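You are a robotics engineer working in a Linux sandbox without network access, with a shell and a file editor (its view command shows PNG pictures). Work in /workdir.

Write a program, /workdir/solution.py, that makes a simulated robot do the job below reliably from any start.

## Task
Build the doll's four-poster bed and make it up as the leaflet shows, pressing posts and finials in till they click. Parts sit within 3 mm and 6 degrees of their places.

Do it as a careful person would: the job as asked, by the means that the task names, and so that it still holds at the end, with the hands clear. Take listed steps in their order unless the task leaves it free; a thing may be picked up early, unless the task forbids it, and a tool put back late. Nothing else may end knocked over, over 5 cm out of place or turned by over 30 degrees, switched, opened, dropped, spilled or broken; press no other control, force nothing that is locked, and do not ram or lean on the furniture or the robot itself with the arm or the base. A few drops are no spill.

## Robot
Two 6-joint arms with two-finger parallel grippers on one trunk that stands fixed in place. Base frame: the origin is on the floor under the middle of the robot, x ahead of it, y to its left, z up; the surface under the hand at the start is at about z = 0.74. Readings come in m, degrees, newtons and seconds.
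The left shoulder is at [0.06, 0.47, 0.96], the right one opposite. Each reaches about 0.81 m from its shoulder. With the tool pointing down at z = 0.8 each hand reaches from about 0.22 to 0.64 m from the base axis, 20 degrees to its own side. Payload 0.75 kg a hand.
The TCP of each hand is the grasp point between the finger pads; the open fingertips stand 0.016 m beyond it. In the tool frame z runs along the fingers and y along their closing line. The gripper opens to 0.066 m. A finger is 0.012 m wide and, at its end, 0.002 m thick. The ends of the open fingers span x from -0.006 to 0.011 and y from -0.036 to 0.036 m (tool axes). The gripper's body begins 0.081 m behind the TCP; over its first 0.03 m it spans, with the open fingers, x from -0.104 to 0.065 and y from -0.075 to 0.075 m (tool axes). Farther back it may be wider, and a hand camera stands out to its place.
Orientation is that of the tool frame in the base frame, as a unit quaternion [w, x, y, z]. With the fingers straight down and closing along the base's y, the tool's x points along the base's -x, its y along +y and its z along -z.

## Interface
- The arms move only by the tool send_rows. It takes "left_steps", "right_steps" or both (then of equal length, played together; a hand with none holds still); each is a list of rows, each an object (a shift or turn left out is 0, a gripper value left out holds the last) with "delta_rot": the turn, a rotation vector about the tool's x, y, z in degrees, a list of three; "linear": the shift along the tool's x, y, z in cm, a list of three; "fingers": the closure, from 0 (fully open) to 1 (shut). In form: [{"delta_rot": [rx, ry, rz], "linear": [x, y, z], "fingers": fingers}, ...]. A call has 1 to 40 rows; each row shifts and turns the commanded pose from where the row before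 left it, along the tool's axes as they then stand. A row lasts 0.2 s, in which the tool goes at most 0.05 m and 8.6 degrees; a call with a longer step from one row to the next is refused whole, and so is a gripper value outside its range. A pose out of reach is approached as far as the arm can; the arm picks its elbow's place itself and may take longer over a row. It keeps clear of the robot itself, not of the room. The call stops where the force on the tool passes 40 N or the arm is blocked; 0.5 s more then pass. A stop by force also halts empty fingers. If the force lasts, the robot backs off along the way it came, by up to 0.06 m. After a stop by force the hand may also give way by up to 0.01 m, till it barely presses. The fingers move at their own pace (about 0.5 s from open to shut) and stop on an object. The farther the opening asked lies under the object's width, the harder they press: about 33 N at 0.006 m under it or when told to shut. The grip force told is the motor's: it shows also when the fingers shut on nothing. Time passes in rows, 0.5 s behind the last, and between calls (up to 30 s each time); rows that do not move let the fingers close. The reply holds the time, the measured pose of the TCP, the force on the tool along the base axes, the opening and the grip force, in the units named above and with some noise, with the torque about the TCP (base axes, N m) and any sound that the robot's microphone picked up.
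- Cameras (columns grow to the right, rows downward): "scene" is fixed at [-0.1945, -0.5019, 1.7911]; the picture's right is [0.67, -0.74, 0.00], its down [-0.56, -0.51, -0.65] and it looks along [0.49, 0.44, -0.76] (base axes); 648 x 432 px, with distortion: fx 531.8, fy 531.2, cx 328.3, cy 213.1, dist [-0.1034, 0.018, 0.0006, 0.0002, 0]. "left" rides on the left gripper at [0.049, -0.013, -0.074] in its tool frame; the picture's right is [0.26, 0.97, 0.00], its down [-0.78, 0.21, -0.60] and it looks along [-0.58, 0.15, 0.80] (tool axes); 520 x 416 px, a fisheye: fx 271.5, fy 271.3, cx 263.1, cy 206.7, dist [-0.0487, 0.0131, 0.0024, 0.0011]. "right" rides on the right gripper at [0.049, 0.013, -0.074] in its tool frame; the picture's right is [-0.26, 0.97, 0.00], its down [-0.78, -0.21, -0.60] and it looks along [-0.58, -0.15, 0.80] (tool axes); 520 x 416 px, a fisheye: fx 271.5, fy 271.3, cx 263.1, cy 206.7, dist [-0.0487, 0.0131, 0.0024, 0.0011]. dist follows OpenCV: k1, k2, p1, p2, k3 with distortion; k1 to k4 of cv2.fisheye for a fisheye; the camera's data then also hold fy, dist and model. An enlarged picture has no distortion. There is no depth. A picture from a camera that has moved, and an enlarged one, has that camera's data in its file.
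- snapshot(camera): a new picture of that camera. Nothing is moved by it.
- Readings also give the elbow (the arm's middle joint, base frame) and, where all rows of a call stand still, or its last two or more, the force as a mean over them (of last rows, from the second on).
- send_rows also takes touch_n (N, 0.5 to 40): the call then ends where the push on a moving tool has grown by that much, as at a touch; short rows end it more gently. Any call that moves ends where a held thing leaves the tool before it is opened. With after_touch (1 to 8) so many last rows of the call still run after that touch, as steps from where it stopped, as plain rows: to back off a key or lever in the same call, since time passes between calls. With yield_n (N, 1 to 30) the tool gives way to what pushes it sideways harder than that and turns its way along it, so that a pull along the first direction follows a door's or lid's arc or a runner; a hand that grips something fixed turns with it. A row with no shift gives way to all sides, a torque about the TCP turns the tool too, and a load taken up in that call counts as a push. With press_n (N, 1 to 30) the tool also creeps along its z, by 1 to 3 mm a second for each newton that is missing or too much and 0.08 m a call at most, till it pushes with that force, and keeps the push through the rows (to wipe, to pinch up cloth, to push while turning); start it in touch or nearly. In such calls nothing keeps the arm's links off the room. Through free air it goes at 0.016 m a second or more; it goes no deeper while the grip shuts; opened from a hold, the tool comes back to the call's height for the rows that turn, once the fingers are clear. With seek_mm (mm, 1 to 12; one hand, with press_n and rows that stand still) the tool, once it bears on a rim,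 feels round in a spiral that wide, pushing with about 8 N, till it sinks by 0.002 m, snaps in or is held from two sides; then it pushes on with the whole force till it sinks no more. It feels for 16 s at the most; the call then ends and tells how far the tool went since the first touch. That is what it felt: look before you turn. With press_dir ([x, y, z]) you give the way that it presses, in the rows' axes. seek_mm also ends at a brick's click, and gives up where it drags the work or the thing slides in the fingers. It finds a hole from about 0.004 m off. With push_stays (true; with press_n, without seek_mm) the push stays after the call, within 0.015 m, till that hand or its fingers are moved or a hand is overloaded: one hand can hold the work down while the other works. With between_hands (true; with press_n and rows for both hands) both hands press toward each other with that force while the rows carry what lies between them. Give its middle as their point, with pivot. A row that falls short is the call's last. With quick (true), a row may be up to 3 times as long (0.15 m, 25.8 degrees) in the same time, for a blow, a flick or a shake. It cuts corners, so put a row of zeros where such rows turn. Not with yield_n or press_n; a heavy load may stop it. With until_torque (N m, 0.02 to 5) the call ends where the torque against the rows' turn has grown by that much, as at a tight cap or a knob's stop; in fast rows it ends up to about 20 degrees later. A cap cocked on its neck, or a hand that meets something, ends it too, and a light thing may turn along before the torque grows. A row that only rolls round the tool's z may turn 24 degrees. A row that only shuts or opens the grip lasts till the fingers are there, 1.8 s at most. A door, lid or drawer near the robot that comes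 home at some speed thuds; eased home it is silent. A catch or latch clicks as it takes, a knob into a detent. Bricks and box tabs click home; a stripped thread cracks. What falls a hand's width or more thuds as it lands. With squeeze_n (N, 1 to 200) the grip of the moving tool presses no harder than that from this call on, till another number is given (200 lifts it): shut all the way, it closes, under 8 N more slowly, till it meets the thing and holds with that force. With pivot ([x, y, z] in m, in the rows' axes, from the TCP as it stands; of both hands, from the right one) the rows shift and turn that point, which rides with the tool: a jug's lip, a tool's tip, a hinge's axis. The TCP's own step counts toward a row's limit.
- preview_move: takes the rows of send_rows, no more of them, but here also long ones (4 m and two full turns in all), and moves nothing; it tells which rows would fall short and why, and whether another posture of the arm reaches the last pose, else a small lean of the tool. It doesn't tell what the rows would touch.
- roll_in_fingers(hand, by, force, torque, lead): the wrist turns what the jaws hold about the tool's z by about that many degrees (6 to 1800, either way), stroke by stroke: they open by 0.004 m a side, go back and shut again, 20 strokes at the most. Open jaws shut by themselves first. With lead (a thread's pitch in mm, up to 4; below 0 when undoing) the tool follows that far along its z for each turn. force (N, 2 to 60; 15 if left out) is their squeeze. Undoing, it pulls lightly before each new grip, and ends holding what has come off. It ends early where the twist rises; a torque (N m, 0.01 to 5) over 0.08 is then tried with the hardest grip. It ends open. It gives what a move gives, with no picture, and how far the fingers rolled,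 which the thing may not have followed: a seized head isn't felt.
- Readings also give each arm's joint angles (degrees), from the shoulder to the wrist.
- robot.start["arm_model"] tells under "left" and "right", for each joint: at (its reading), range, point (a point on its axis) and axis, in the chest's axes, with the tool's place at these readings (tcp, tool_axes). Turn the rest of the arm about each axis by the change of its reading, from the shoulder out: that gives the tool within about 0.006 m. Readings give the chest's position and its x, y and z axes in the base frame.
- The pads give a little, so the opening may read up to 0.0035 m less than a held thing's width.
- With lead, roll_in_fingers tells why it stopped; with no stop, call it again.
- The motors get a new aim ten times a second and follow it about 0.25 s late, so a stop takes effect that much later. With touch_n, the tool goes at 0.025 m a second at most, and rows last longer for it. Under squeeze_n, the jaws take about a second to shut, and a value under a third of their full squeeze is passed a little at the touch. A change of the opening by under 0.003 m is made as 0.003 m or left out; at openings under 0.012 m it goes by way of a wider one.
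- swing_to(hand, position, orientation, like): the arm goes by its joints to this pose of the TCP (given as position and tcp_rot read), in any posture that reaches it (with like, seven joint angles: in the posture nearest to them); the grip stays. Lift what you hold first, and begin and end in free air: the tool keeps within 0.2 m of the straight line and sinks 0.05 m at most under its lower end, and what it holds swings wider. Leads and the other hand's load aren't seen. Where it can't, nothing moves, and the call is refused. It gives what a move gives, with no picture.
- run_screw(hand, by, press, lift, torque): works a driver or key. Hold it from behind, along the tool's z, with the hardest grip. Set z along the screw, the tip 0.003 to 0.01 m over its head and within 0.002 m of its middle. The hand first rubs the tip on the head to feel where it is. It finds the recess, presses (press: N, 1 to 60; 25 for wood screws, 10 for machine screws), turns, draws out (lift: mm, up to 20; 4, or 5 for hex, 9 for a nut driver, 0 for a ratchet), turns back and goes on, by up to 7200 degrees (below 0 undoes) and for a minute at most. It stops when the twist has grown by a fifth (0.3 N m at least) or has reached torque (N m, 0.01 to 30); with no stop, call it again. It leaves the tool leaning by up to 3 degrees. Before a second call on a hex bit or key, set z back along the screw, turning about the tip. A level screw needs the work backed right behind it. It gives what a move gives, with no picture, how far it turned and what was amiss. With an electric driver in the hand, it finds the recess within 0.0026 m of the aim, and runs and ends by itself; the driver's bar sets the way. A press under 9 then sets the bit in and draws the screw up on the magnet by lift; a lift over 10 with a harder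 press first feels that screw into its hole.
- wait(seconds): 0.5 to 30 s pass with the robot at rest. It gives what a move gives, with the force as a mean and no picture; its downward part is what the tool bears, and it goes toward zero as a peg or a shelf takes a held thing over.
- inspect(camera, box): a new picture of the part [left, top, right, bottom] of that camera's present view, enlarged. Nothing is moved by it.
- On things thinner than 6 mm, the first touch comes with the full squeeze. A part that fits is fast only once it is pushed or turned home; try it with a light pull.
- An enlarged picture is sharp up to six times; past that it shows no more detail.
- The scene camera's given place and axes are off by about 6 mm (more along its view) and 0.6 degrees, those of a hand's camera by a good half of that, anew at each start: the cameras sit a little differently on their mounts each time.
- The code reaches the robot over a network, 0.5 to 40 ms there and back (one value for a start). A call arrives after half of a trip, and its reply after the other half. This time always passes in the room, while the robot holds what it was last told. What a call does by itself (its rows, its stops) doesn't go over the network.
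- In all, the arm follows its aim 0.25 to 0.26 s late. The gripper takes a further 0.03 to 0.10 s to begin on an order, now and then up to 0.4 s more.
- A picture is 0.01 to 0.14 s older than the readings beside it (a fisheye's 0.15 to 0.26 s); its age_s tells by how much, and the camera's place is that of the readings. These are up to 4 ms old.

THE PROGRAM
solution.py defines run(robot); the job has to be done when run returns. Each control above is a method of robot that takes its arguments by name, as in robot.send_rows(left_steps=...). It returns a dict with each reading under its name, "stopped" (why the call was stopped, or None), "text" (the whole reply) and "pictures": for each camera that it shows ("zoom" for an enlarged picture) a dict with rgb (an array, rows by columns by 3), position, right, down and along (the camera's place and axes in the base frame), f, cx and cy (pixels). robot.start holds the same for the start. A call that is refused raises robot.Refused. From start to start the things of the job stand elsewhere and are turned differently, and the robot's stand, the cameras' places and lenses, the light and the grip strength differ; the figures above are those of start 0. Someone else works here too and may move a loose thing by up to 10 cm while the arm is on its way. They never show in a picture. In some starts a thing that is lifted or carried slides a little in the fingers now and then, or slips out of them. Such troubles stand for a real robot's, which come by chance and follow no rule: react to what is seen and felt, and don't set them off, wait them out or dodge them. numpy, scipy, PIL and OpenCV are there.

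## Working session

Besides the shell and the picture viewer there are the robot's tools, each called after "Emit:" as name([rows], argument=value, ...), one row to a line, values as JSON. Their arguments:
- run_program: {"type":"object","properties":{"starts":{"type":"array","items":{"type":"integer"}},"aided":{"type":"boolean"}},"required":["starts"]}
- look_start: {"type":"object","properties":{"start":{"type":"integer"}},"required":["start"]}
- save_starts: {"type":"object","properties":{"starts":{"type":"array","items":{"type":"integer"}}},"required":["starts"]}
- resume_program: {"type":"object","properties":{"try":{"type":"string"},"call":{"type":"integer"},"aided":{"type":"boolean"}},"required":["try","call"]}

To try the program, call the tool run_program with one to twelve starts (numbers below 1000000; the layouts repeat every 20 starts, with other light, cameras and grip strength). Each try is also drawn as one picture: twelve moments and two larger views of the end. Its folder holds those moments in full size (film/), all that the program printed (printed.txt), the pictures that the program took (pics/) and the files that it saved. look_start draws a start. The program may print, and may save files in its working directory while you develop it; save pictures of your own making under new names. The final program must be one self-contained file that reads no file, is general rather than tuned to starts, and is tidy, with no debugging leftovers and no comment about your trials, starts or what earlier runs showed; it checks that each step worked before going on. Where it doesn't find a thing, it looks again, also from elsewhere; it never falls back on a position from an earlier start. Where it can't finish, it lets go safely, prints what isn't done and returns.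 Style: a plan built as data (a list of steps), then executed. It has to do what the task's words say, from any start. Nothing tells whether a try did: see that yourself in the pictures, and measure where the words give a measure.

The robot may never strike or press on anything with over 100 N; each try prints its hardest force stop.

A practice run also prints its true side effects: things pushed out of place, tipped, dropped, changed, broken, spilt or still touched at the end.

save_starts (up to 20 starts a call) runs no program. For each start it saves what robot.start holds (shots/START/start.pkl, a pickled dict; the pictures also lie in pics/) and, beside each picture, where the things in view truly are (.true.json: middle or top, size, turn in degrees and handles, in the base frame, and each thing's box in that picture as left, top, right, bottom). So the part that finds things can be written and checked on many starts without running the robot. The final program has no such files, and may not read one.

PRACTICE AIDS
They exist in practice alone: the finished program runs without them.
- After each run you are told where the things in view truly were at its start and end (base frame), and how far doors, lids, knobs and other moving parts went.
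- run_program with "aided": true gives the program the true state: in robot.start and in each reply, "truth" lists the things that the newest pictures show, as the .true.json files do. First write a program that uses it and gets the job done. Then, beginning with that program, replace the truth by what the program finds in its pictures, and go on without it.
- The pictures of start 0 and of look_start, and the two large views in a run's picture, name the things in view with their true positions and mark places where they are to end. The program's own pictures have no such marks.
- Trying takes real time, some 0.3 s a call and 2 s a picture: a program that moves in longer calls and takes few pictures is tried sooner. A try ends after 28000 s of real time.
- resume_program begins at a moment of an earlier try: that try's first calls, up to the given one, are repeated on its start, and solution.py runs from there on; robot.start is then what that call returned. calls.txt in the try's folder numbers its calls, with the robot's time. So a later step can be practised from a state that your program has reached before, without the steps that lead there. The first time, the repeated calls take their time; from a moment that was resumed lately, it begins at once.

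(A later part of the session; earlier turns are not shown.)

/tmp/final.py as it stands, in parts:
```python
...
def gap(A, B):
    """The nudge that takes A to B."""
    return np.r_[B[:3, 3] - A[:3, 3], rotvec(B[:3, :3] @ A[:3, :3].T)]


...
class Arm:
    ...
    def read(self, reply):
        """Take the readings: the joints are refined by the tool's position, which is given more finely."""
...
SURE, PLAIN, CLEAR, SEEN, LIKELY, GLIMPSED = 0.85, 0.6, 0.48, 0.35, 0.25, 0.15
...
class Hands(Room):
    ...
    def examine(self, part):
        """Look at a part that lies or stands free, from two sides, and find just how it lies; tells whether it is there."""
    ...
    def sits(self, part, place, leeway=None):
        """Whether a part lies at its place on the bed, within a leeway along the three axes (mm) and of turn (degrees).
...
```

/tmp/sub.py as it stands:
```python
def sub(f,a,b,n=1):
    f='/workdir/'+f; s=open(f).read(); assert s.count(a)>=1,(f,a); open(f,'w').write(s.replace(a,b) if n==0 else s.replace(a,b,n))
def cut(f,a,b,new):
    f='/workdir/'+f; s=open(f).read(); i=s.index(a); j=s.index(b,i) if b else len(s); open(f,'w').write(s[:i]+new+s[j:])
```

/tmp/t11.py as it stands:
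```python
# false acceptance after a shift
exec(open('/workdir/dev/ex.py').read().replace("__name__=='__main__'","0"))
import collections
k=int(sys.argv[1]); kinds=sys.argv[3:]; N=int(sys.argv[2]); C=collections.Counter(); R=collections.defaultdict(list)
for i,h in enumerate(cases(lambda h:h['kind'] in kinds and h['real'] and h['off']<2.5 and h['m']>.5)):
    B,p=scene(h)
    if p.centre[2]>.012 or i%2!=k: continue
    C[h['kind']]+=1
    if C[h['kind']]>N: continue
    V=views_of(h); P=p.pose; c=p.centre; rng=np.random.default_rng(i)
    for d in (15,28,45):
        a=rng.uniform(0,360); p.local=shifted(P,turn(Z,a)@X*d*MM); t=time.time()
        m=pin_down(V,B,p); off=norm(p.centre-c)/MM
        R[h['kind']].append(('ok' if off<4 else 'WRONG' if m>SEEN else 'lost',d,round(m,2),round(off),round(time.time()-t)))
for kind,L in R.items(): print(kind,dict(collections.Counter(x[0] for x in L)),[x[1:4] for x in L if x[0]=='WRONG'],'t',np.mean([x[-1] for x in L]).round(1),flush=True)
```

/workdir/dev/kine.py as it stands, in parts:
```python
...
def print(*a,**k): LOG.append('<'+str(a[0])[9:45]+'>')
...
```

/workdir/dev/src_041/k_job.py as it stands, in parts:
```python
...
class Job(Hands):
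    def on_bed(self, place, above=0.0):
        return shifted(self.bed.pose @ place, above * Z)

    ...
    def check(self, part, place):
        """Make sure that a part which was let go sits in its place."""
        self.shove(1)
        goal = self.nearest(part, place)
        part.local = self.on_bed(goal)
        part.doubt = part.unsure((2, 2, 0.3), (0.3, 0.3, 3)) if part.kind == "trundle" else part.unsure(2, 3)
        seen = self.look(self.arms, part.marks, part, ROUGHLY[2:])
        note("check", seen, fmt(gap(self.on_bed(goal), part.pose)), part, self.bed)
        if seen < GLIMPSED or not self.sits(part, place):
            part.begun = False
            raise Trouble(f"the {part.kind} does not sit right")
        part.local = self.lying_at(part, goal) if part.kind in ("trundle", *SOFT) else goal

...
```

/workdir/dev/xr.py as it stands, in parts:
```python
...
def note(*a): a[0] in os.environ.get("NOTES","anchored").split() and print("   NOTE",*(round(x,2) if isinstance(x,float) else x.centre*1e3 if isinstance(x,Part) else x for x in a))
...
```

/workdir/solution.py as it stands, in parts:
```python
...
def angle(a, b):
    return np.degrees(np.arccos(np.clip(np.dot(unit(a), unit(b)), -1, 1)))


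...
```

```bash
cd /workdir && export OMP_NUM_THREADS=1 OPENBLAS_NUM_THREADS=1; (timeout 560 python3 /tmp/t11.py 0 8 mattress > /tmp/o1.txt 2>&1 &) ; timeout 560 python3 /tmp/t11.py 1 8 mattress > /tmp/o2.txt 2>&1; sleep 20; cat /tmp/o1.txt /tmp/o2.txt | cut -c1-220
```

```text
mattress {'ok': 24} [] t 2.1
mattress {'ok': 24} [] t 2.0
```

View /workdir/runs/041_start170/film.png

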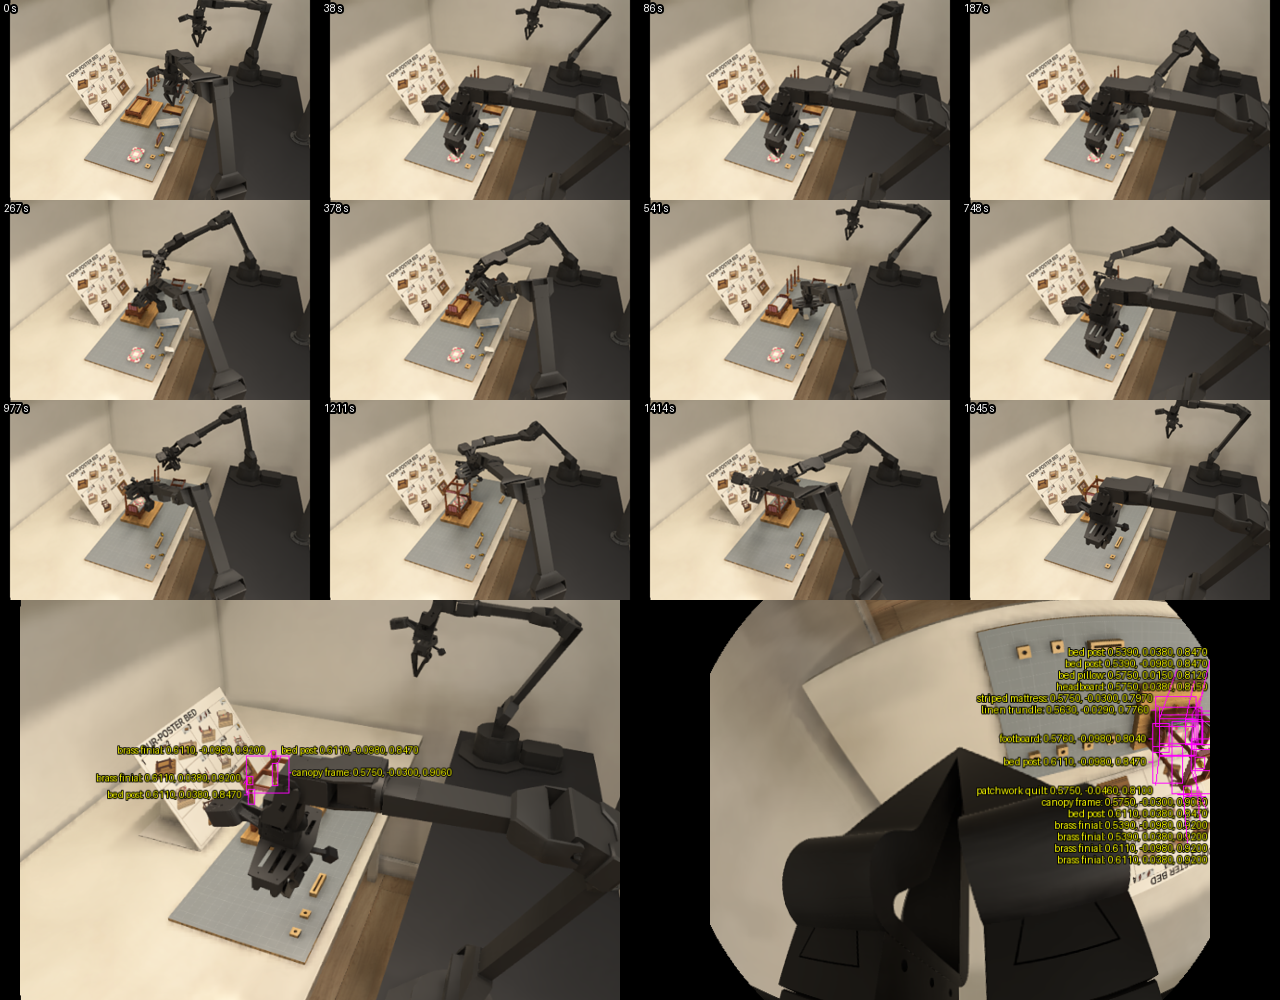

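```bash
cd /workdir && export OMP_NUM_THREADS=1 OPENBLAS_NUM_THREADS=1; python3 - <<'E'
exec(open('/tmp/sub.py').read())
sub('src/k_job.py','''        """Make sure that a part which was let go sits in its place."""
''','''        """Make sure that a part which was let go sits in its place; if it keeps showing poorly, look from elsewhere."""
''',1)
sub('src/k_job.py','''        note("check", seen, fmt(gap(self.on_bed(goal), part.pose)), part, self.bed)
        if seen < GLIMPSED or not self.sits(part, place):
''','''        note("check", seen, fmt(gap(self.on_bed(goal), part.pose)), part, self.bed)
        there = seen > GLIMPSED or (self.setbacks > 1 and self.examine(part))
        if not (there and self.sits(part, place)):
''',1)
E
python3 dev/final.py >/dev/null && python3 dev/names.py solution.py && diff dev/solution_041.py solution.py; awk 'length>135' solution.py | wc -l; cp solution.py dev/solution_042.py; rm -rf dev/src_042; cp -r src dev/src_042
```

```text
undefined set()
unused {'_', 'run'}
1134c1134
<     """On how many points where the mattress's top should show the picture is striped or glaring, and of how many."""
---
>     """On how many points of the mattress's top the picture is striped or glaring, and on how many it is fine enough for that."""
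1136,1137c1136,1138
<     owner = cast(bodies + view.blinds, view.origin, unit(spots - view.origin))[3]
<     own = view.shows(view.project(spots)) & (owner == bodies.index(mattress))
---
>     pixels, owner = view.project(spots), cast(bodies + view.blinds, view.origin, unit(spots - view.origin))[3]
>     pixels_per_mm = np.linalg.svd(np.stack([view.project(spots + MM * way) - pixels for way in mattress.pose[:3, :2].T], 1))[1][:, 1]
>     own = view.shows(pixels) & (owner == bodies.index(mattress)) & (pixels_per_mm > 1.5)
2454c2455
<         """Make sure that a part which was let go sits in its place."""
---
>         """Make sure that a part which was let go sits in its place; if it keeps showing poorly, look from elsewhere."""
2460c2461,2462
<         if seen < GLIMPSED or not self.sits(part, place):
---
>         there = seen > GLIMPSED or (self.setbacks > 1 and self.examine(part))
>         if not (there and self.sits(part, place)):
4
```

Emit:
run_program(starts=[172,173,174,175,176,177,178,179,180,181,182,183])

```text
start 172: the program ran to its end; ended at 1432 s after 962 calls; force stops 0; side effects: none; picture: runs/043_start172/film.png
truly, at the start (base frame, m): linen trundle middle [0.321, -0.018, 0.758], turned -104.0 degrees; headboard middle [0.34, 0.205, 0.777], turned -90.0 degrees; footboard middle [0.34, -0.165, 0.766], turned -90.0 degrees; striped mattress middle [0.407, 0.278, 0.758], turned -74.0 degrees; patchwork quilt middle [0.545, 0.34, 0.753], turned 9.0 degrees; bed pillow middle [0.377, 0.382, 0.755], turned -24.0 degrees; canopy frame middle [0.455, -0.269, 0.757], turned -99.0 degrees; bed post middle [0.545, -0.145, 0.808], turned -90.0 degrees; bed post middle [0.545, -0.203, 0.808], turned -90.0 degrees;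 bed post middle [0.545, -0.261, 0.808], turned -90.0 degrees; bed post middle [0.545, -0.319, 0.808], turned -90.0 degrees; brass finial middle [0.533, 0.404, 0.755], turned 54.0 degrees; brass finial middle [0.293, 0.183, 0.755], turned -70.0 degrees; brass finial middle [0.456, -0.163, 0.755], turned 3.0 degrees; grey project board middle [0.45, 0.02, 0.751], turned -90.0 degrees; bed frame middle [0.504, 0.02, 0.774], turned -90.0 degrees
truly, at the end (base frame, m): linen trundle middle [0.51, 0.02, 0.776], turned -91.0 degrees; headboard middle [0.524, 0.088, 0.815], turned 180.0 degrees; footboard middle [0.524, -0.048, 0.804], turned 0.0 degrees; striped mattress middle [0.525, 0.02, 0.797], turned 91.0 degrees; patchwork quilt middle [0.524, 0.004, 0.81], turned 90.0 degrees; bed pillow middle [0.524, 0.065, 0.812], turned 90.0 degrees; canopy frame middle [0.524, 0.021, 0.906], turned -90.0 degrees; bed post middle [0.56, -0.048, 0.847], turned -60.0 degrees; bed post middle [0.56, 0.088, 0.847], turned -38.0 degrees; bed post middle [0.488, -0.048, 0.847], turned 72.0 degrees; bed post middle [0.488, 0.088, 0.847], turned -160.0 degrees; brass finial middle [0.488, -0.047, 0.92], turned 165.0 degrees; brass finial middle [0.488, 0.089, 0.92], turned 172.0 degrees; brass finial middle [0.56, -0.047, 0.92], turned -70.0 degrees
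The bed is built and made up.

start 173: the program ran to its end; ended at 2140 s after 1294 calls; force stops 0; side effects: none; picture: runs/043_start173/film.png
truly, at the start (base frame, m): linen trundle middle [0.461, -0.057, 0.758], turned -80.0 degrees; headboard middle [0.44, 0.105, 0.777], turned -90.0 degrees; footboard middle [0.44, -0.265, 0.766], turned -90.0 degrees; striped mattress middle [0.52, 0.125, 0.758], turned -90.0 degrees; patchwork quilt middle [0.642, 0.293, 0.753], turned -116.0 degrees; bed pillow middle [0.517, 0.247, 0.755], turned 80.0 degrees; canopy frame middle [0.54, -0.31, 0.757], turned -90.0 degrees; bed post middle [0.645, -0.245, 0.808], turned -90.0 degrees; bed post middle [0.645, -0.303, 0.808], turned -90.0 degrees; bed post middle [0.645, -0.361, 0.808], turned -90.0 degrees; bed post middle [0.645, -0.419, 0.808], turned -90.0 degrees; brass finial middle [0.578, 0.269, 0.755], turned 38.0 degrees; brass finial middle [0.587, 0.182, 0.755], turned -89.0 degrees; brass finial middle [0.46, -0.135, 0.755], turned -7.0 degrees; brass finial middle [0.476, -0.403, 0.755], turned 38.0 degrees; grey project board middle [0.55, -0.08, 0.751], turned -90.0 degrees
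truly, at the end (base frame, m): linen trundle middle [0.612, -0.08, 0.776], turned -90.0 degrees; headboard middle [0.625, -0.012, 0.815], turned 0.0 degrees; footboard middle [0.625, -0.148, 0.804], turned 0.0 degrees; striped mattress middle [0.624, -0.079, 0.797], turned -89.0 degrees; patchwork quilt middle [0.625, -0.097, 0.81], turned -90.0 degrees; bed pillow middle [0.625, -0.035, 0.812], turned 90.0 degrees; canopy frame middle [0.624, -0.08, 0.906], turned -90.0 degrees; bed post middle [0.661, -0.148, 0.847], turned -69.0 degrees; bed post middle [0.661, -0.012, 0.847], turned -17.0 degrees; bed post middle [0.589, -0.148, 0.847], turned -62.0 degrees; bed post middle [0.589, -0.012, 0.847], turned -90.0 degrees; brass finial middle [0.66, -0.148, 0.92], turned -119.0 degrees; brass finial middle [0.66, -0.012, 0.92], turned 143.0 degrees; brass finial middle [0.588, -0.012, 0.92], turned -132.0 degrees; brass finial middle [0.588, -0.148, 0.92], turned -150.0 degrees
Trouble: the headboard is not in the fingers.
Trouble: the headboard is not in the fingers.
Trouble: the headboard is not in the fingers.
Trouble: the headboard is not in the fingers.
The bed is built and made up.

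start 174: the program ran to its end; ended at 1581 s after 997 calls; force stops 0; side effects: none; picture: runs/043_start174/film.png
truly, at the start (base frame, m): linen trundle middle [0.383, 0.022, 0.758], turned 150.0 degrees; headboard middle [0.39, 0.255, 0.777], turned -90.0 degrees; footboard middle [0.39, -0.115, 0.766], turned -90.0 degrees; striped mattress middle [0.498, 0.459, 0.758], turned -176.0 degrees; patchwork quilt middle [0.567, 0.328, 0.753], turned 26.0 degrees; bed pillow middle [0.596, 0.431, 0.755], turned -137.0 degrees; canopy frame middle [0.521, -0.333, 0.754], turned -94.0 degrees; bed post middle [0.595, -0.095, 0.808], turned -90.0 degrees; bed post middle [0.595, -0.153, 0.808], turned -90.0 degrees; bed post middle [0.595, -0.211, 0.808], turned -90.0 degrees; bed post middle [0.595, -0.269, 0.808], turned -90.0 degrees; brass finial middle [0.413, 0.319, 0.755], turned 72.0 degrees; brass finial middle [0.42, 0.248, 0.755], turned -107.0 degrees; brass finial middle [0.355, -0.229, 0.755], turned -109.0 degrees; grey project board middle [0.5, 0.07, 0.751], turned -90.0 degrees; bed frame middle [0.554, 0.07, 0.774], turned -90.0 degrees
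truly, at the end (base frame, m): linen trundle middle [0.564, 0.071, 0.776], turned -90.0 degrees; headboard middle [0.577, 0.138, 0.815], turned 180.0 degrees; footboard middle [0.576, 0.002, 0.804], turned 179.0 degrees; striped mattress middle [0.575, 0.07, 0.797], turned -90.0 degrees; patchwork quilt middle [0.576, 0.054, 0.81], turned -90.0 degrees; bed pillow middle [0.577, 0.114, 0.812], turned 89.0 degrees; canopy frame middle [0.576, 0.07, 0.906], turned 90.0 degrees; bed post middle [0.611, 0.002, 0.847], turned -62.0 degrees; bed post middle [0.612, 0.138, 0.847], turned -123.0 degrees; bed post middle [0.539, 0.003, 0.847], turned -45.0 degrees; bed post middle [0.54, 0.139, 0.847], turned 2.0 degrees; brass finial middle [0.539, 0.002, 0.92], turned 154.0 degrees; brass finial middle [0.611, 0.002, 0.92], turned -157.0 degrees; brass finial middle [0.54, 0.138, 0.92], turned 87.0 degrees; brass finial middle [0.612, 0.138, 0.92], turned 136.0 degrees
Trouble: the post is not where it was.
The bed is built and made up.

start 175: the program ran to its end; ended at 1544 s after 909 calls; force stops 0; side effects: none; picture: runs/043_start175/film.png
truly, at the start (base frame, m): linen trundle middle [0.318, -0.092, 0.758], turned 82.0 degrees; headboard middle [0.34, 0.155, 0.777], turned -90.0 degrees; footboard middle [0.34, -0.215, 0.766], turned -90.0 degrees; striped mattress middle [0.413, 0.205, 0.758], turned -54.0 degrees; patchwork quilt middle [0.555, 0.32, 0.753], turned -6.0 degrees; bed pillow middle [0.578, 0.134, 0.755], turned 103.0 degrees; canopy frame middle [0.436, -0.283, 0.757], turned 7.0 degrees; bed post middle [0.545, -0.195, 0.808], turned -90.0 degrees; bed post middle [0.545, -0.253, 0.808], turned -90.0 degrees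; bed post middle [0.545, -0.311, 0.808], turned -90.0 degrees; bed post middle [0.545, -0.369, 0.808], turned -90.0 degrees; brass finial middle [0.305, 0.215, 0.755], turned -176.0 degrees; brass finial middle [0.559, 0.261, 0.755], turned -179.0 degrees; brass finial middle [0.405, -0.425, 0.75], turned -118.0 degrees; brass finial middle [0.438, -0.367, 0.755], turned -150.0 degrees; grey project board middle [0.45, -0.03, 0.751], turned -90.0 degrees
truly, at the end (base frame, m): linen trundle middle [0.512, -0.029, 0.776], turned -90.0 degrees; headboard middle [0.523, 0.041, 0.815], turned 180.0 degrees; footboard middle [0.523, -0.097, 0.804], turned 0.0 degrees; striped mattress middle [0.524, -0.031, 0.797], turned -90.0 degrees; patchwork quilt middle [0.523, -0.046, 0.81], turned -90.0 degrees; bed pillow middle [0.524, 0.014, 0.812], turned 89.0 degrees; canopy frame middle [0.523, -0.029, 0.906], turned 89.0 degrees; bed post middle [0.559, -0.097, 0.847], turned -61.0 degrees; bed post middle [0.56, 0.039, 0.847], turned -16.0 degrees; bed post middle [0.487, -0.097, 0.847], turned -62.0 degrees; bed post middle [0.488, 0.039, 0.847], turned -177.0 degrees; brass finial middle [0.558, -0.097, 0.92], turned 162.0 degrees; brass finial middle [0.56, 0.039, 0.92], turned 118.0 degrees; brass finial middle [0.488, 0.04, 0.92], turned -123.0 degrees; brass finial middle [0.486, -0.096, 0.92], turned -37.0 degrees
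The bed is built and made up.

start 176: the program ran to its end; ended at 1463 s after 910 calls; force stops 0; side effects: none; picture: runs/043_start176/film.png
truly, at the start (base frame, m): linen trundle middle [0.317, 0.11, 0.758], turned -92.0 degrees; headboard middle [0.34, 0.205, 0.777], turned -90.0 degrees; footboard middle [0.34, -0.165, 0.766], turned -90.0 degrees; striped mattress middle [0.425, 0.323, 0.758], turned -145.0 degrees; patchwork quilt middle [0.51, 0.187, 0.753], turned -170.0 degrees; bed pillow middle [0.597, 0.326, 0.755], turned 105.0 degrees; canopy frame middle [0.455, -0.31, 0.757], turned 79.0 degrees; bed post middle [0.545, -0.145, 0.808], turned -90.0 degrees; bed post middle [0.545, -0.203, 0.808], turned -90.0 degrees; bed post middle [0.545, -0.261, 0.808], turned -90.0 degrees; bed post middle [0.545, -0.319, 0.808], turned -90.0 degrees; brass finial middle [0.286, 0.341, 0.75], turned -171.0 degrees; brass finial middle [0.579, 0.242, 0.755], turned 90.0 degrees; brass finial middle [0.408, -0.115, 0.755], turned 88.0 degrees; brass finial middle [0.592, -0.246, 0.755], turned -139.0 degrees; grey project board middle [0.45, 0.02, 0.751], turned -90.0 degrees
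truly, at the end (base frame, m): linen trundle middle [0.514, 0.02, 0.776], turned -90.0 degrees; headboard middle [0.524, 0.088, 0.815], turned 180.0 degrees; footboard middle [0.525, -0.048, 0.804], turned 0.0 degrees; striped mattress middle [0.525, 0.019, 0.797], turned -89.0 degrees; patchwork quilt middle [0.525, 0.004, 0.81], turned 90.0 degrees; bed pillow middle [0.525, 0.064, 0.812], turned 90.0 degrees; canopy frame middle [0.525, 0.019, 0.906], turned 90.0 degrees; bed post middle [0.561, -0.048, 0.847], turned -74.0 degrees; bed post middle [0.561, 0.088, 0.847], turned -47.0 degrees; bed post middle [0.489, -0.048, 0.847], turned 54.0 degrees; bed post middle [0.489, 0.088, 0.847], turned -162.0 degrees; brass finial middle [0.489, 0.087, 0.92], turned 83.0 degrees; brass finial middle [0.561, -0.049, 0.92], turned 142.0 degrees; brass finial middle [0.561, 0.087, 0.92], turned 179.0 degrees; brass finial middle [0.489, -0.049, 0.92], turned -69.0 degrees
Trouble: the trundle is not where it was.
The bed is built and made up.

start 177: the program ran to its end; ended at 1558 s after 937 calls; force stops 0; side effects: none; picture: runs/043_start177/film.png
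truly, at the start (base frame, m): linen trundle middle [0.325, 0.098, 0.758], turned -148.0 degrees; headboard middle [0.34, 0.205, 0.777], turned -90.0 degrees; footboard middle [0.34, -0.165, 0.766], turned -90.0 degrees; striped mattress middle [0.409, 0.407, 0.758], turned -75.0 degrees; patchwork quilt middle [0.437, 0.241, 0.753], turned 70.0 degrees; bed pillow middle [0.489, 0.339, 0.755], turned -141.0 degrees; canopy frame middle [0.447, -0.268, 0.757], turned 88.0 degrees; bed post middle [0.545, -0.145, 0.808], turned -90.0 degrees; bed post middle [0.545, -0.203, 0.808], turned -90.0 degrees; bed post middle [0.545, -0.261, 0.808], turned -90.0 degrees; bed post middle [0.545, -0.319, 0.808], turned -90.0 degrees; brass finial middle [0.277, 0.303, 0.746], turned -176.0 degrees; brass finial middle [0.557, 0.332, 0.755], turned 138.0 degrees; brass finial middle [0.324, -0.063, 0.755], turned -75.0 degrees; grey project board middle [0.45, 0.02, 0.751], turned -90.0 degrees; bed frame middle [0.504, 0.02, 0.774], turned -90.0 degrees
truly, at the end (base frame, m): linen trundle middle [0.513, 0.019, 0.776], turned -89.0 degrees; headboard middle [0.524, 0.089, 0.815], turned -179.0 degrees; footboard middle [0.527, -0.048, 0.804], turned 1.0 degrees; striped mattress middle [0.524, 0.02, 0.797], turned 91.0 degrees; patchwork quilt middle [0.526, 0.004, 0.81], turned -90.0 degrees; bed pillow middle [0.523, 0.065, 0.812], turned -89.0 degrees; canopy frame middle [0.525, 0.019, 0.906], turned 91.0 degrees; bed post middle [0.562, -0.048, 0.847], turned -62.0 degrees; bed post middle [0.561, 0.088, 0.847], turned -37.0 degrees; bed post middle [0.49, -0.049, 0.847], turned -47.0 degrees; bed post middle [0.489, 0.087, 0.847], turned -165.0 degrees; brass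 finial middle [0.49, -0.049, 0.92], turned -69.0 degrees; brass finial middle [0.562, -0.048, 0.92], turned 155.0 degrees; brass finial middle [0.488, 0.087, 0.92], turned 149.0 degrees; brass finial middle [0.56, 0.088, 0.92], turned 126.0 degrees
Trouble: the pillow is not where it was.
Trouble: the pillow is not where it was.
The bed is built and made up.

start 178: the program ran to its end; ended at 1882 s after 1094 calls; force stops 0; side effects: none; picture: runs/043_start178/film.png
truly, at the start (base frame, m): linen trundle middle [0.414, -0.104, 0.758], turned -116.0 degrees; headboard middle [0.44, 0.155, 0.777], turned -90.0 degrees; footboard middle [0.44, -0.215, 0.766], turned -90.0 degrees; striped mattress middle [0.567, 0.15, 0.758], turned 25.0 degrees; patchwork quilt middle [0.489, 0.352, 0.753], turned -117.0 degrees; bed pillow middle [0.461, 0.222, 0.755], turned -79.0 degrees; canopy frame middle [0.553, -0.234, 0.757], turned -104.0 degrees; bed post middle [0.645, -0.195, 0.808], turned -90.0 degrees; bed post middle [0.645, -0.253, 0.808], turned -90.0 degrees; bed post middle [0.645, -0.311, 0.808], turned -90.0 degrees; bed post middle [0.645, -0.369, 0.808], turned -90.0 degrees; brass finial middle [0.398, 0.1, 0.755], turned 52.0 degrees; brass finial middle [0.463, 0.126, 0.755], turned 10.0 degrees; brass finial middle [0.38, -0.424, 0.746], turned 176.0 degrees; brass finial middle [0.428, -0.401, 0.755], turned 92.0 degrees; grey project board middle [0.55, -0.03, 0.751], turned -90.0 degrees
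truly, at the end (base frame, m): linen trundle middle [0.62, -0.026, 0.776], turned -89.0 degrees; headboard middle [0.633, 0.042, 0.815], turned 1.0 degrees; footboard middle [0.635, -0.094, 0.804], turned -180.0 degrees; striped mattress middle [0.634, -0.025, 0.797], turned -89.0 degrees; patchwork quilt middle [0.631, -0.042, 0.81], turned 92.0 degrees; bed pillow middle [0.632, 0.018, 0.812], turned 91.0 degrees; canopy frame middle [0.633, -0.026, 0.906], turned -89.0 degrees; bed post middle [0.67, -0.094, 0.847], turned -46.0 degrees; bed post middle [0.668, 0.042, 0.847], turned -62.0 degrees; bed post middle [0.598, -0.095, 0.847], turned -59.0 degrees; bed post middle [0.596, 0.041, 0.847], turned -119.0 degrees; brass finial middle [0.669, 0.042, 0.92], turned 109.0 degrees; brass finial middle [0.597, 0.041, 0.92], turned 127.0 degrees; brass finial middle [0.598, -0.095, 0.92], turned -128.0 degrees; brass finial middle [0.67, -0.094, 0.92], turned -121.0 degrees
Trouble: the trundle is not where it was left.
Trouble: the right arm stopped: stopped in row 5 (right hand): the held thing left the tool; the commanded pose is now the measured one.
Trouble: the mattress has slipped out of the fingers.
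Trouble: the quilt is not where it was.
Trouble: the finial is not where it was.
Trouble: the finial is not in the fingers.
The bed is built and made up.

start 179: the program ran to its end; ended at 1572 s after 984 calls; force stops 0; side effects: none; picture: runs/043_start179/film.png
truly, at the start (base frame, m): linen trundle middle [0.356, 0.047, 0.758], turned -74.0 degrees; headboard middle [0.39, 0.155, 0.777], turned -90.0 degrees; footboard middle [0.39, -0.215, 0.766], turned -90.0 degrees; striped mattress middle [0.444, 0.213, 0.758], turned 87.0 degrees; patchwork quilt middle [0.591, 0.123, 0.753], turned 6.0 degrees; bed pillow middle [0.452, 0.348, 0.755], turned 28.0 degrees; canopy frame middle [0.46, -0.388, 0.756], turned -72.0 degrees; bed post middle [0.595, -0.195, 0.808], turned -90.0 degrees; bed post middle [0.595, -0.253, 0.808], turned -90.0 degrees; bed post middle [0.595, -0.311, 0.808], turned -90.0 degrees; bed post middle [0.595, -0.369, 0.808], turned -90.0 degrees; brass finial middle [0.634, 0.309, 0.755], turned -127.0 degrees; brass finial middle [0.411, -0.071, 0.755], turned 35.0 degrees; brass finial middle [0.426, -0.107, 0.755], turned -8.0 degrees; brass finial middle [0.358, -0.284, 0.755], turned 53.0 degrees; grey project board middle [0.5, -0.03, 0.751], turned -90.0 degrees
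truly, at the end (base frame, m): linen trundle middle [0.564, -0.029, 0.776], turned -90.0 degrees; headboard middle [0.576, 0.039, 0.815], turned 0.0 degrees; footboard middle [0.575, -0.097, 0.804], turned 0.0 degrees; striped mattress middle [0.577, -0.03, 0.797], turned -91.0 degrees; patchwork quilt middle [0.576, -0.046, 0.81], turned -91.0 degrees; bed pillow middle [0.577, 0.016, 0.812], turned -90.0 degrees; canopy frame middle [0.576, -0.029, 0.906], turned -91.0 degrees; bed post middle [0.612, -0.097, 0.847], turned -64.0 degrees; bed post middle [0.613, 0.039, 0.847], turned -31.0 degrees; bed post middle [0.54, -0.097, 0.847], turned -55.0 degrees; bed post middle [0.541, 0.039, 0.847], turned -165.0 degrees; brass finial middle [0.613, 0.039, 0.92], turned 148.0 degrees; brass finial middle [0.612, -0.097, 0.92], turned -141.0 degrees; brass finial middle [0.54, -0.096, 0.92], turned -160.0 degrees; brass finial middle [0.541, 0.04, 0.92], turned 151.0 degrees
Trouble: the canopy has slid in the fingers.
Trouble: the finial has slipped out of the fingers.
The bed is built and made up.

start 180: the program ran to its end; ended at 4914 s after 1527 calls; force stops 0; side effects: none; picture: runs/043_start180/film.png
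truly, at the start (base frame, m): linen trundle middle [0.392, 0.094, 0.758], turned 71.0 degrees; headboard middle [0.39, 0.255, 0.777], turned -90.0 degrees; footboard middle [0.39, -0.115, 0.766], turned -90.0 degrees; striped mattress middle [0.555, 0.458, 0.758], turned -99.0 degrees; patchwork quilt middle [0.657, 0.339, 0.753], turned 158.0 degrees; bed pillow middle [0.427, 0.258, 0.755], turned -12.0 degrees; canopy frame middle [0.487, -0.133, 0.757], turned -105.0 degrees; bed post middle [0.595, -0.095, 0.808], turned -90.0 degrees; bed post middle [0.595, -0.153, 0.808], turned -90.0 degrees; bed post middle [0.595, -0.211, 0.808], turned -90.0 degrees; bed post middle [0.595, -0.269, 0.808], turned -90.0 degrees; brass finial middle [0.332, 0.303, 0.748], turned -167.0 degrees; brass finial middle [0.467, 0.417, 0.755], turned -20.0 degrees; brass finial middle [0.456, -0.021, 0.755], turned 33.0 degrees; brass finial middle [0.309, -0.235, 0.746], turned 125.0 degrees; grey project board middle [0.5, 0.07, 0.751], turned -90.0 degrees
truly, at the end (base frame, m): linen trundle middle [0.56, 0.07, 0.776], turned -90.0 degrees; headboard middle [0.575, 0.14, 0.815], turned -180.0 degrees; footboard middle [0.575, 0.002, 0.804], turned -180.0 degrees; striped mattress middle [0.575, 0.069, 0.797], turned 90.0 degrees; patchwork quilt middle [0.574, 0.053, 0.81], turned 90.0 degrees; bed pillow middle [0.575, 0.115, 0.812], turned -90.0 degrees; canopy frame middle [0.487, -0.133, 0.757], turned -105.0 degrees; bed post middle [0.611, 0.002, 0.847], turned -30.0 degrees; bed post middle [0.693, 0.192, 0.746], turned -164.0 degrees; bed post middle [0.595, -0.211, 0.808], turned -90.0 degrees; bed post middle [0.595, -0.269, 0.808], turned -90.0 degrees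; brass finial middle [0.332, 0.303, 0.748], turned -165.0 degrees; brass finial middle [0.467, 0.417, 0.755], turned -20.0 degrees; brass finial middle [0.456, -0.021, 0.755], turned 33.0 degrees; brass finial middle [0.309, -0.235, 0.746], turned 125.0 degrees
Trouble: the quilt has slid in the fingers.
Trouble: the post has slipped out of the fingers.
Trouble: the post is nowhere to be seen.
Trouble: no grip brings the post to its place.
Trouble: the post is nowhere to be seen.
Trouble: the post is nowhere to be seen.
Trouble: no grip brings the post to its place.
Trouble: the post is nowhere to be seen.
Trouble: the post is nowhere to be seen.
Trouble: the post is nowhere to be seen.
Trouble: the post is nowhere to be seen.
Not done: post, post, post, canopy, finial, finial, finial, finial.

start 181: the program ran to its end; ended at 1520 s after 968 calls; force stops 0; side effects: none; picture: runs/043_start181/film.png
truly, at the start (base frame, m): linen trundle middle [0.334, 0.065, 0.758], turned 4.0 degrees; headboard middle [0.34, 0.205, 0.777], turned -90.0 degrees; footboard middle [0.34, -0.165, 0.766], turned -90.0 degrees; striped mattress middle [0.449, 0.213, 0.758], turned -5.0 degrees; patchwork quilt middle [0.573, 0.326, 0.753], turned -23.0 degrees; bed pillow middle [0.283, 0.302, 0.753], turned -65.0 degrees; canopy frame middle [0.44, -0.21, 0.757], turned -90.0 degrees; bed post middle [0.545, -0.145, 0.808], turned -90.0 degrees; bed post middle [0.545, -0.203, 0.808], turned -90.0 degrees; bed post middle [0.545, -0.261, 0.808], turned -90.0 degrees; bed post middle [0.545, -0.319, 0.808], turned -90.0 degrees; brass finial middle [0.56, 0.161, 0.755], turned 71.0 degrees; brass finial middle [0.278, 0.154, 0.746], turned 175.0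 degrees; brass finial middle [0.367, -0.296, 0.755], turned 178.0 degrees; brass finial middle [0.363, -0.258, 0.755], turned -26.0 degrees; grey project board middle [0.45, 0.02, 0.751], turned -90.0 degrees
truly, at the end (base frame, m): linen trundle middle [0.514, 0.02, 0.776], turned -90.0 degrees; headboard middle [0.525, 0.086, 0.815], turned -180.0 degrees; footboard middle [0.526, -0.048, 0.804], turned 0.0 degrees; striped mattress middle [0.526, 0.018, 0.797], turned 90.0 degrees; patchwork quilt middle [0.525, 0.004, 0.81], turned -90.0 degrees; bed pillow middle [0.527, 0.064, 0.812], turned 90.0 degrees; canopy frame middle [0.526, 0.019, 0.906], turned -90.0 degrees; bed post middle [0.561, -0.048, 0.847], turned -62.0 degrees; bed post middle [0.561, 0.088, 0.847], turned -30.0 degrees; bed post middle [0.489, -0.049, 0.847], turned 72.0 degrees; bed post middle [0.489, 0.087, 0.847], turned -163.0 degrees; brass finial middle [0.49, 0.087, 0.92], turned 80.0 degrees; brass finial middle [0.49, -0.049, 0.92], turned -95.0 degrees; brass finial middle [0.562, -0.049, 0.92], turned -124.0 degrees; brass finial middle [0.562, 0.087, 0.92], turned -126.0 degrees
The bed is built and made up.

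start 182: the program ran to its end; ended at 1388 s after 865 calls; force stops 0; side effects: none; picture: runs/043_start182/film.png
truly, at the start (base frame, m): linen trundle middle [0.346, -0.042, 0.758], turned -153.0 degrees; headboard middle [0.34, 0.155, 0.777], turned -90.0 degrees; footboard middle [0.34, -0.215, 0.766], turned -90.0 degrees; striped mattress middle [0.393, 0.203, 0.758], turned 88.0 degrees; patchwork quilt middle [0.519, 0.359, 0.753], turned 87.0 degrees; bed pillow middle [0.393, 0.303, 0.755], turned -171.0 degrees; canopy frame middle [0.44, -0.26, 0.757], turned -90.0 degrees; bed post middle [0.545, -0.195, 0.808], turned -90.0 degrees; bed post middle [0.545, -0.253, 0.808], turned -90.0 degrees; bed post middle [0.545, -0.311, 0.808], turned -90.0 degrees; bed post middle [0.545, -0.369, 0.808], turned -90.0 degrees; brass finial middle [0.275, 0.18, 0.746], turned -173.0 degrees; brass finial middle [0.566, 0.153, 0.755], turned -105.0 degrees; brass finial middle [0.518, -0.261, 0.755], turned 60.0 degrees; brass finial middle [0.357, -0.385, 0.755], turned 127.0 degrees; grey project board middle [0.45, -0.03, 0.751], turned -90.0 degrees
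truly, at the end (base frame, m): linen trundle middle [0.514, -0.03, 0.776], turned -90.0 degrees; headboard middle [0.525, 0.038, 0.815], turned 180.0 degrees; footboard middle [0.524, -0.098, 0.804], turned 0.0 degrees; striped mattress middle [0.525, -0.03, 0.797], turned 90.0 degrees; patchwork quilt middle [0.525, -0.046, 0.81], turned 90.0 degrees; bed pillow middle [0.525, 0.015, 0.812], turned -90.0 degrees; canopy frame middle [0.525, -0.03, 0.906], turned 90.0 degrees; bed post middle [0.561, -0.098, 0.847], turned -76.0 degrees; bed post middle [0.561, 0.038, 0.847], turned 16.0 degrees; bed post middle [0.489, -0.098, 0.847], turned 78.0 degrees; bed post middle [0.489, 0.038, 0.847], turned 180.0 degrees; brass finial middle [0.489, -0.098, 0.92], turned 48.0 degrees; brass finial middle [0.561, -0.098, 0.92], turned 175.0 degrees; brass finial middle [0.561, 0.038, 0.92], turned 157.0 degrees; brass finial middle [0.489, 0.038, 0.92], turned -130.0 degrees
The bed is built and made up.

start 183: the program ran to its end; ended at 1396 s after 952 calls; force stops 0; side effects: none; picture: runs/043_start183/film.png
truly, at the start (base frame, m): linen trundle middle [0.314, 0.056, 0.758], turned 178.0 degrees; headboard middle [0.34, 0.205, 0.777], turned -90.0 degrees; footboard middle [0.34, -0.165, 0.766], turned -90.0 degrees; striped mattress middle [0.478, 0.33, 0.758], turned -101.0 degrees; patchwork quilt middle [0.445, 0.195, 0.753], turned 163.0 degrees; bed pillow middle [0.598, 0.309, 0.755], turned 115.0 degrees; canopy frame middle [0.44, -0.21, 0.757], turned -90.0 degrees; bed post middle [0.545, -0.145, 0.808], turned -90.0 degrees; bed post middle [0.545, -0.203, 0.808], turned -90.0 degrees; bed post middle [0.545, -0.261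, 0.808], turned -90.0 degrees; bed post middle [0.545, -0.319, 0.808], turned -90.0 degrees; brass finial middle [0.344, 0.385, 0.755], turned -108.0 degrees; brass finial middle [0.399, 0.014, 0.755], turned 131.0 degrees; brass finial middle [0.512, -0.303, 0.755], turned 75.0 degrees; brass finial middle [0.379, -0.347, 0.755], turned 100.0 degrees; grey project board middle [0.45, 0.02, 0.751], turned -90.0 degrees
truly, at the end (base frame, m): linen trundle middle [0.515, 0.02, 0.776], turned -90.0 degrees; headboard middle [0.526, 0.089, 0.815], turned -180.0 degrees; footboard middle [0.526, -0.048, 0.804], turned 0.0 degrees; striped mattress middle [0.525, 0.019, 0.797], turned 90.0 degrees; patchwork quilt middle [0.526, 0.004, 0.81], turned 90.0 degrees; bed pillow middle [0.525, 0.063, 0.812], turned 89.0 degrees; canopy frame middle [0.526, 0.019, 0.906], turned -90.0 degrees; bed post middle [0.562, -0.048, 0.847], turned -52.0 degrees; bed post middle [0.561, 0.088, 0.847], turned -34.0 degrees; bed post middle [0.49, -0.049, 0.847], turned -44.0 degrees; bed post middle [0.489, 0.087, 0.847], turned -160.0 degrees; brass finial middle [0.49, -0.049, 0.92], turned 177.0 degrees; brass finial middle [0.562, 0.088, 0.92], turned 82.0 degrees; brass finial middle [0.49, 0.087, 0.92], turned 172.0 degrees; brass finial middle [0.562, -0.048, 0.92], turned -135.0 degrees
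The bed is built and made up.
```

```bash
cd /workdir && cmp solution.py runs/043_start183/solution.py && cmp solution.py dev/solution_042.py && echo same; cat > /tmp/m.py <<'E'
import numpy as np
# end positions (mm) and turns as reported: trundle, headboard, footboard, mattress, quilt, pillow, canopy; then the posts
D={
172:([(510,20,-91),(524,88,180),(524,-48,0),(525,20,91),(524,4,90),(524,65,90),(524,21,-90)],[(560,-48),(560,88),(488,-48),(488,88)]),
173:([(612,-80,-90),(625,-12,0),(625,-148,0),(624,-79,-89),(625,-97,-90),(625,-35,90),(624,-80,-90)],[(661,-148),(661,-12),(589,-148),(589,-12)]),
174:([(564,71,-90),(577,138,180),(576,2,179),(575,70,-90),(576,54,-90),(577,114,89),(576,70,90)],[(611,2),(612,138),(539,3),(540,139)]),
175:([(512,-29,-90),(523,41,180),(523,-97,0),(524,-31,-90),(523,-46,-90),(524,14,89),(523,-29,89)],[(559,-97),(560,39),(487,-97),(488,39)]),
176:([(514,20,-90),(524,88,180),(525,-48,0),(525,19,-89),(525,4,90),(525,64,90),(525,19,90)],[(561,-48),(561,88),(489,-48),(489,88)]),
177:([(513,19,-89),(524,89,-179),(527,-48,1),(524,20,91),(526,4,-90),(523,65,-89),(525,19,91)],[(562,-48),(561,88),(490,-49),(489,87)]),
178:([(620,-26,-89),(633,42,1),(635,-94,-180),(634,-25,-89),(631,-42,92),(632,18,91),(633,-26,-89)],[(670,-94),(668,42),(598,-95),(596,41)]),
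179:([(564,-29,-90),(576,39,0),(575,-97,0),(577,-30,-91),(576,-46,-91),(577,16,-90),(576,-29,-91)],[(612,-97),(613,39),(540,-97),(541,39)]),
181:([(514,20,-90),(525,86,-180),(526,-48,0),(526,18,90),(525,4,-90),(527,64,90),(526,19,-90)],[(561,-48),(561,88),(489,-49),(489,87)]),
182:([(514,-30,-90),(525,38,180),(524,-98,0),(525,-30,90),(525,-46,90),(525,15,-90),(525,-30,90)],[(561,-98),(561,38),(489,-98),(489,38)]),
183:([(515,20,-90),(526,89,-180),(526,-48,0),(525,19,90),(526,4,90),(525,63,89),(526,19,-90)],[(562,-48),(561,88),(490,-49),(489,87)]),
}
T=np.array([(-11.6,0),(0,68),(0,-68),(0,0),(0,-16.3),(0,44.3),(0,0)])@[1,1j]; S=np.array([36-68j,36+68j,-36-68j,-36+68j])
for k,(P,Q) in D.items():
    q=np.array(Q)@[1,1j]; c=q.mean(); r=((q-c)*S.conj()).sum(); r/=abs(r); P=np.array(P,float)
    print(k,np.abs(P[:,:2]@[1,1j]-c-r*T).round(1),'turn',np.abs((P[:,2]-np.degrees(np.angle(r))+45)%90-45).max().round(1))
E
python3 /tmp/m.py; ls runs/043_start172/film; ls runs/043_start172/pics | sort -n | tail -4; ls runs/043_start180/pics | wc -l
```

```text
same
172 [2.4 0.  0.  1.  0.3 0.7 1. ] turn 1.0
173 [1.4 0.  0.  1.4 0.7 0.7 1. ] turn 1.0
174 [0.4 1.  1.2 0.7 0.7 1.4 0.7] turn 0.5
175 [0.1 2.2 0.1 2.1 0.8 1.3 0.5] turn 0.7
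176 [0.6 1.  0.  1.  0.3 0.3 1. ] turn 1.0
177 [1.  1.8 1.  1.6 0.9 2.4 0.7] turn 0.5
178 [1.6 1.1 1.1 1.8 2.4 0.4 0.5] turn 1.2
179 [0.9 0.9 1.1 1.1 0.8 0.7 0.5] turn 0.7
181 [0.8 1.5 0.9 1.8 0.8 2.1 1.1] turn 0.2
182 [0.6 0.  1.  0.  0.3 0.7 0. ] turn 0.0
183 [1.3 1.9 0.5 0.7 0.9 0.8 0.7] turn 1.5
00_0s.png
01_39s.png
02_96s.png
03_144s.png
04_229s.png
05_324s.png
06_508s.png
07_712s.png
08_880s.png
09_1028s.png
10_1283s.png
11_1432s.png
1013_zoom.json
1013_zoom.png
1014_zoom.json
1014_zoom.png
1360
```

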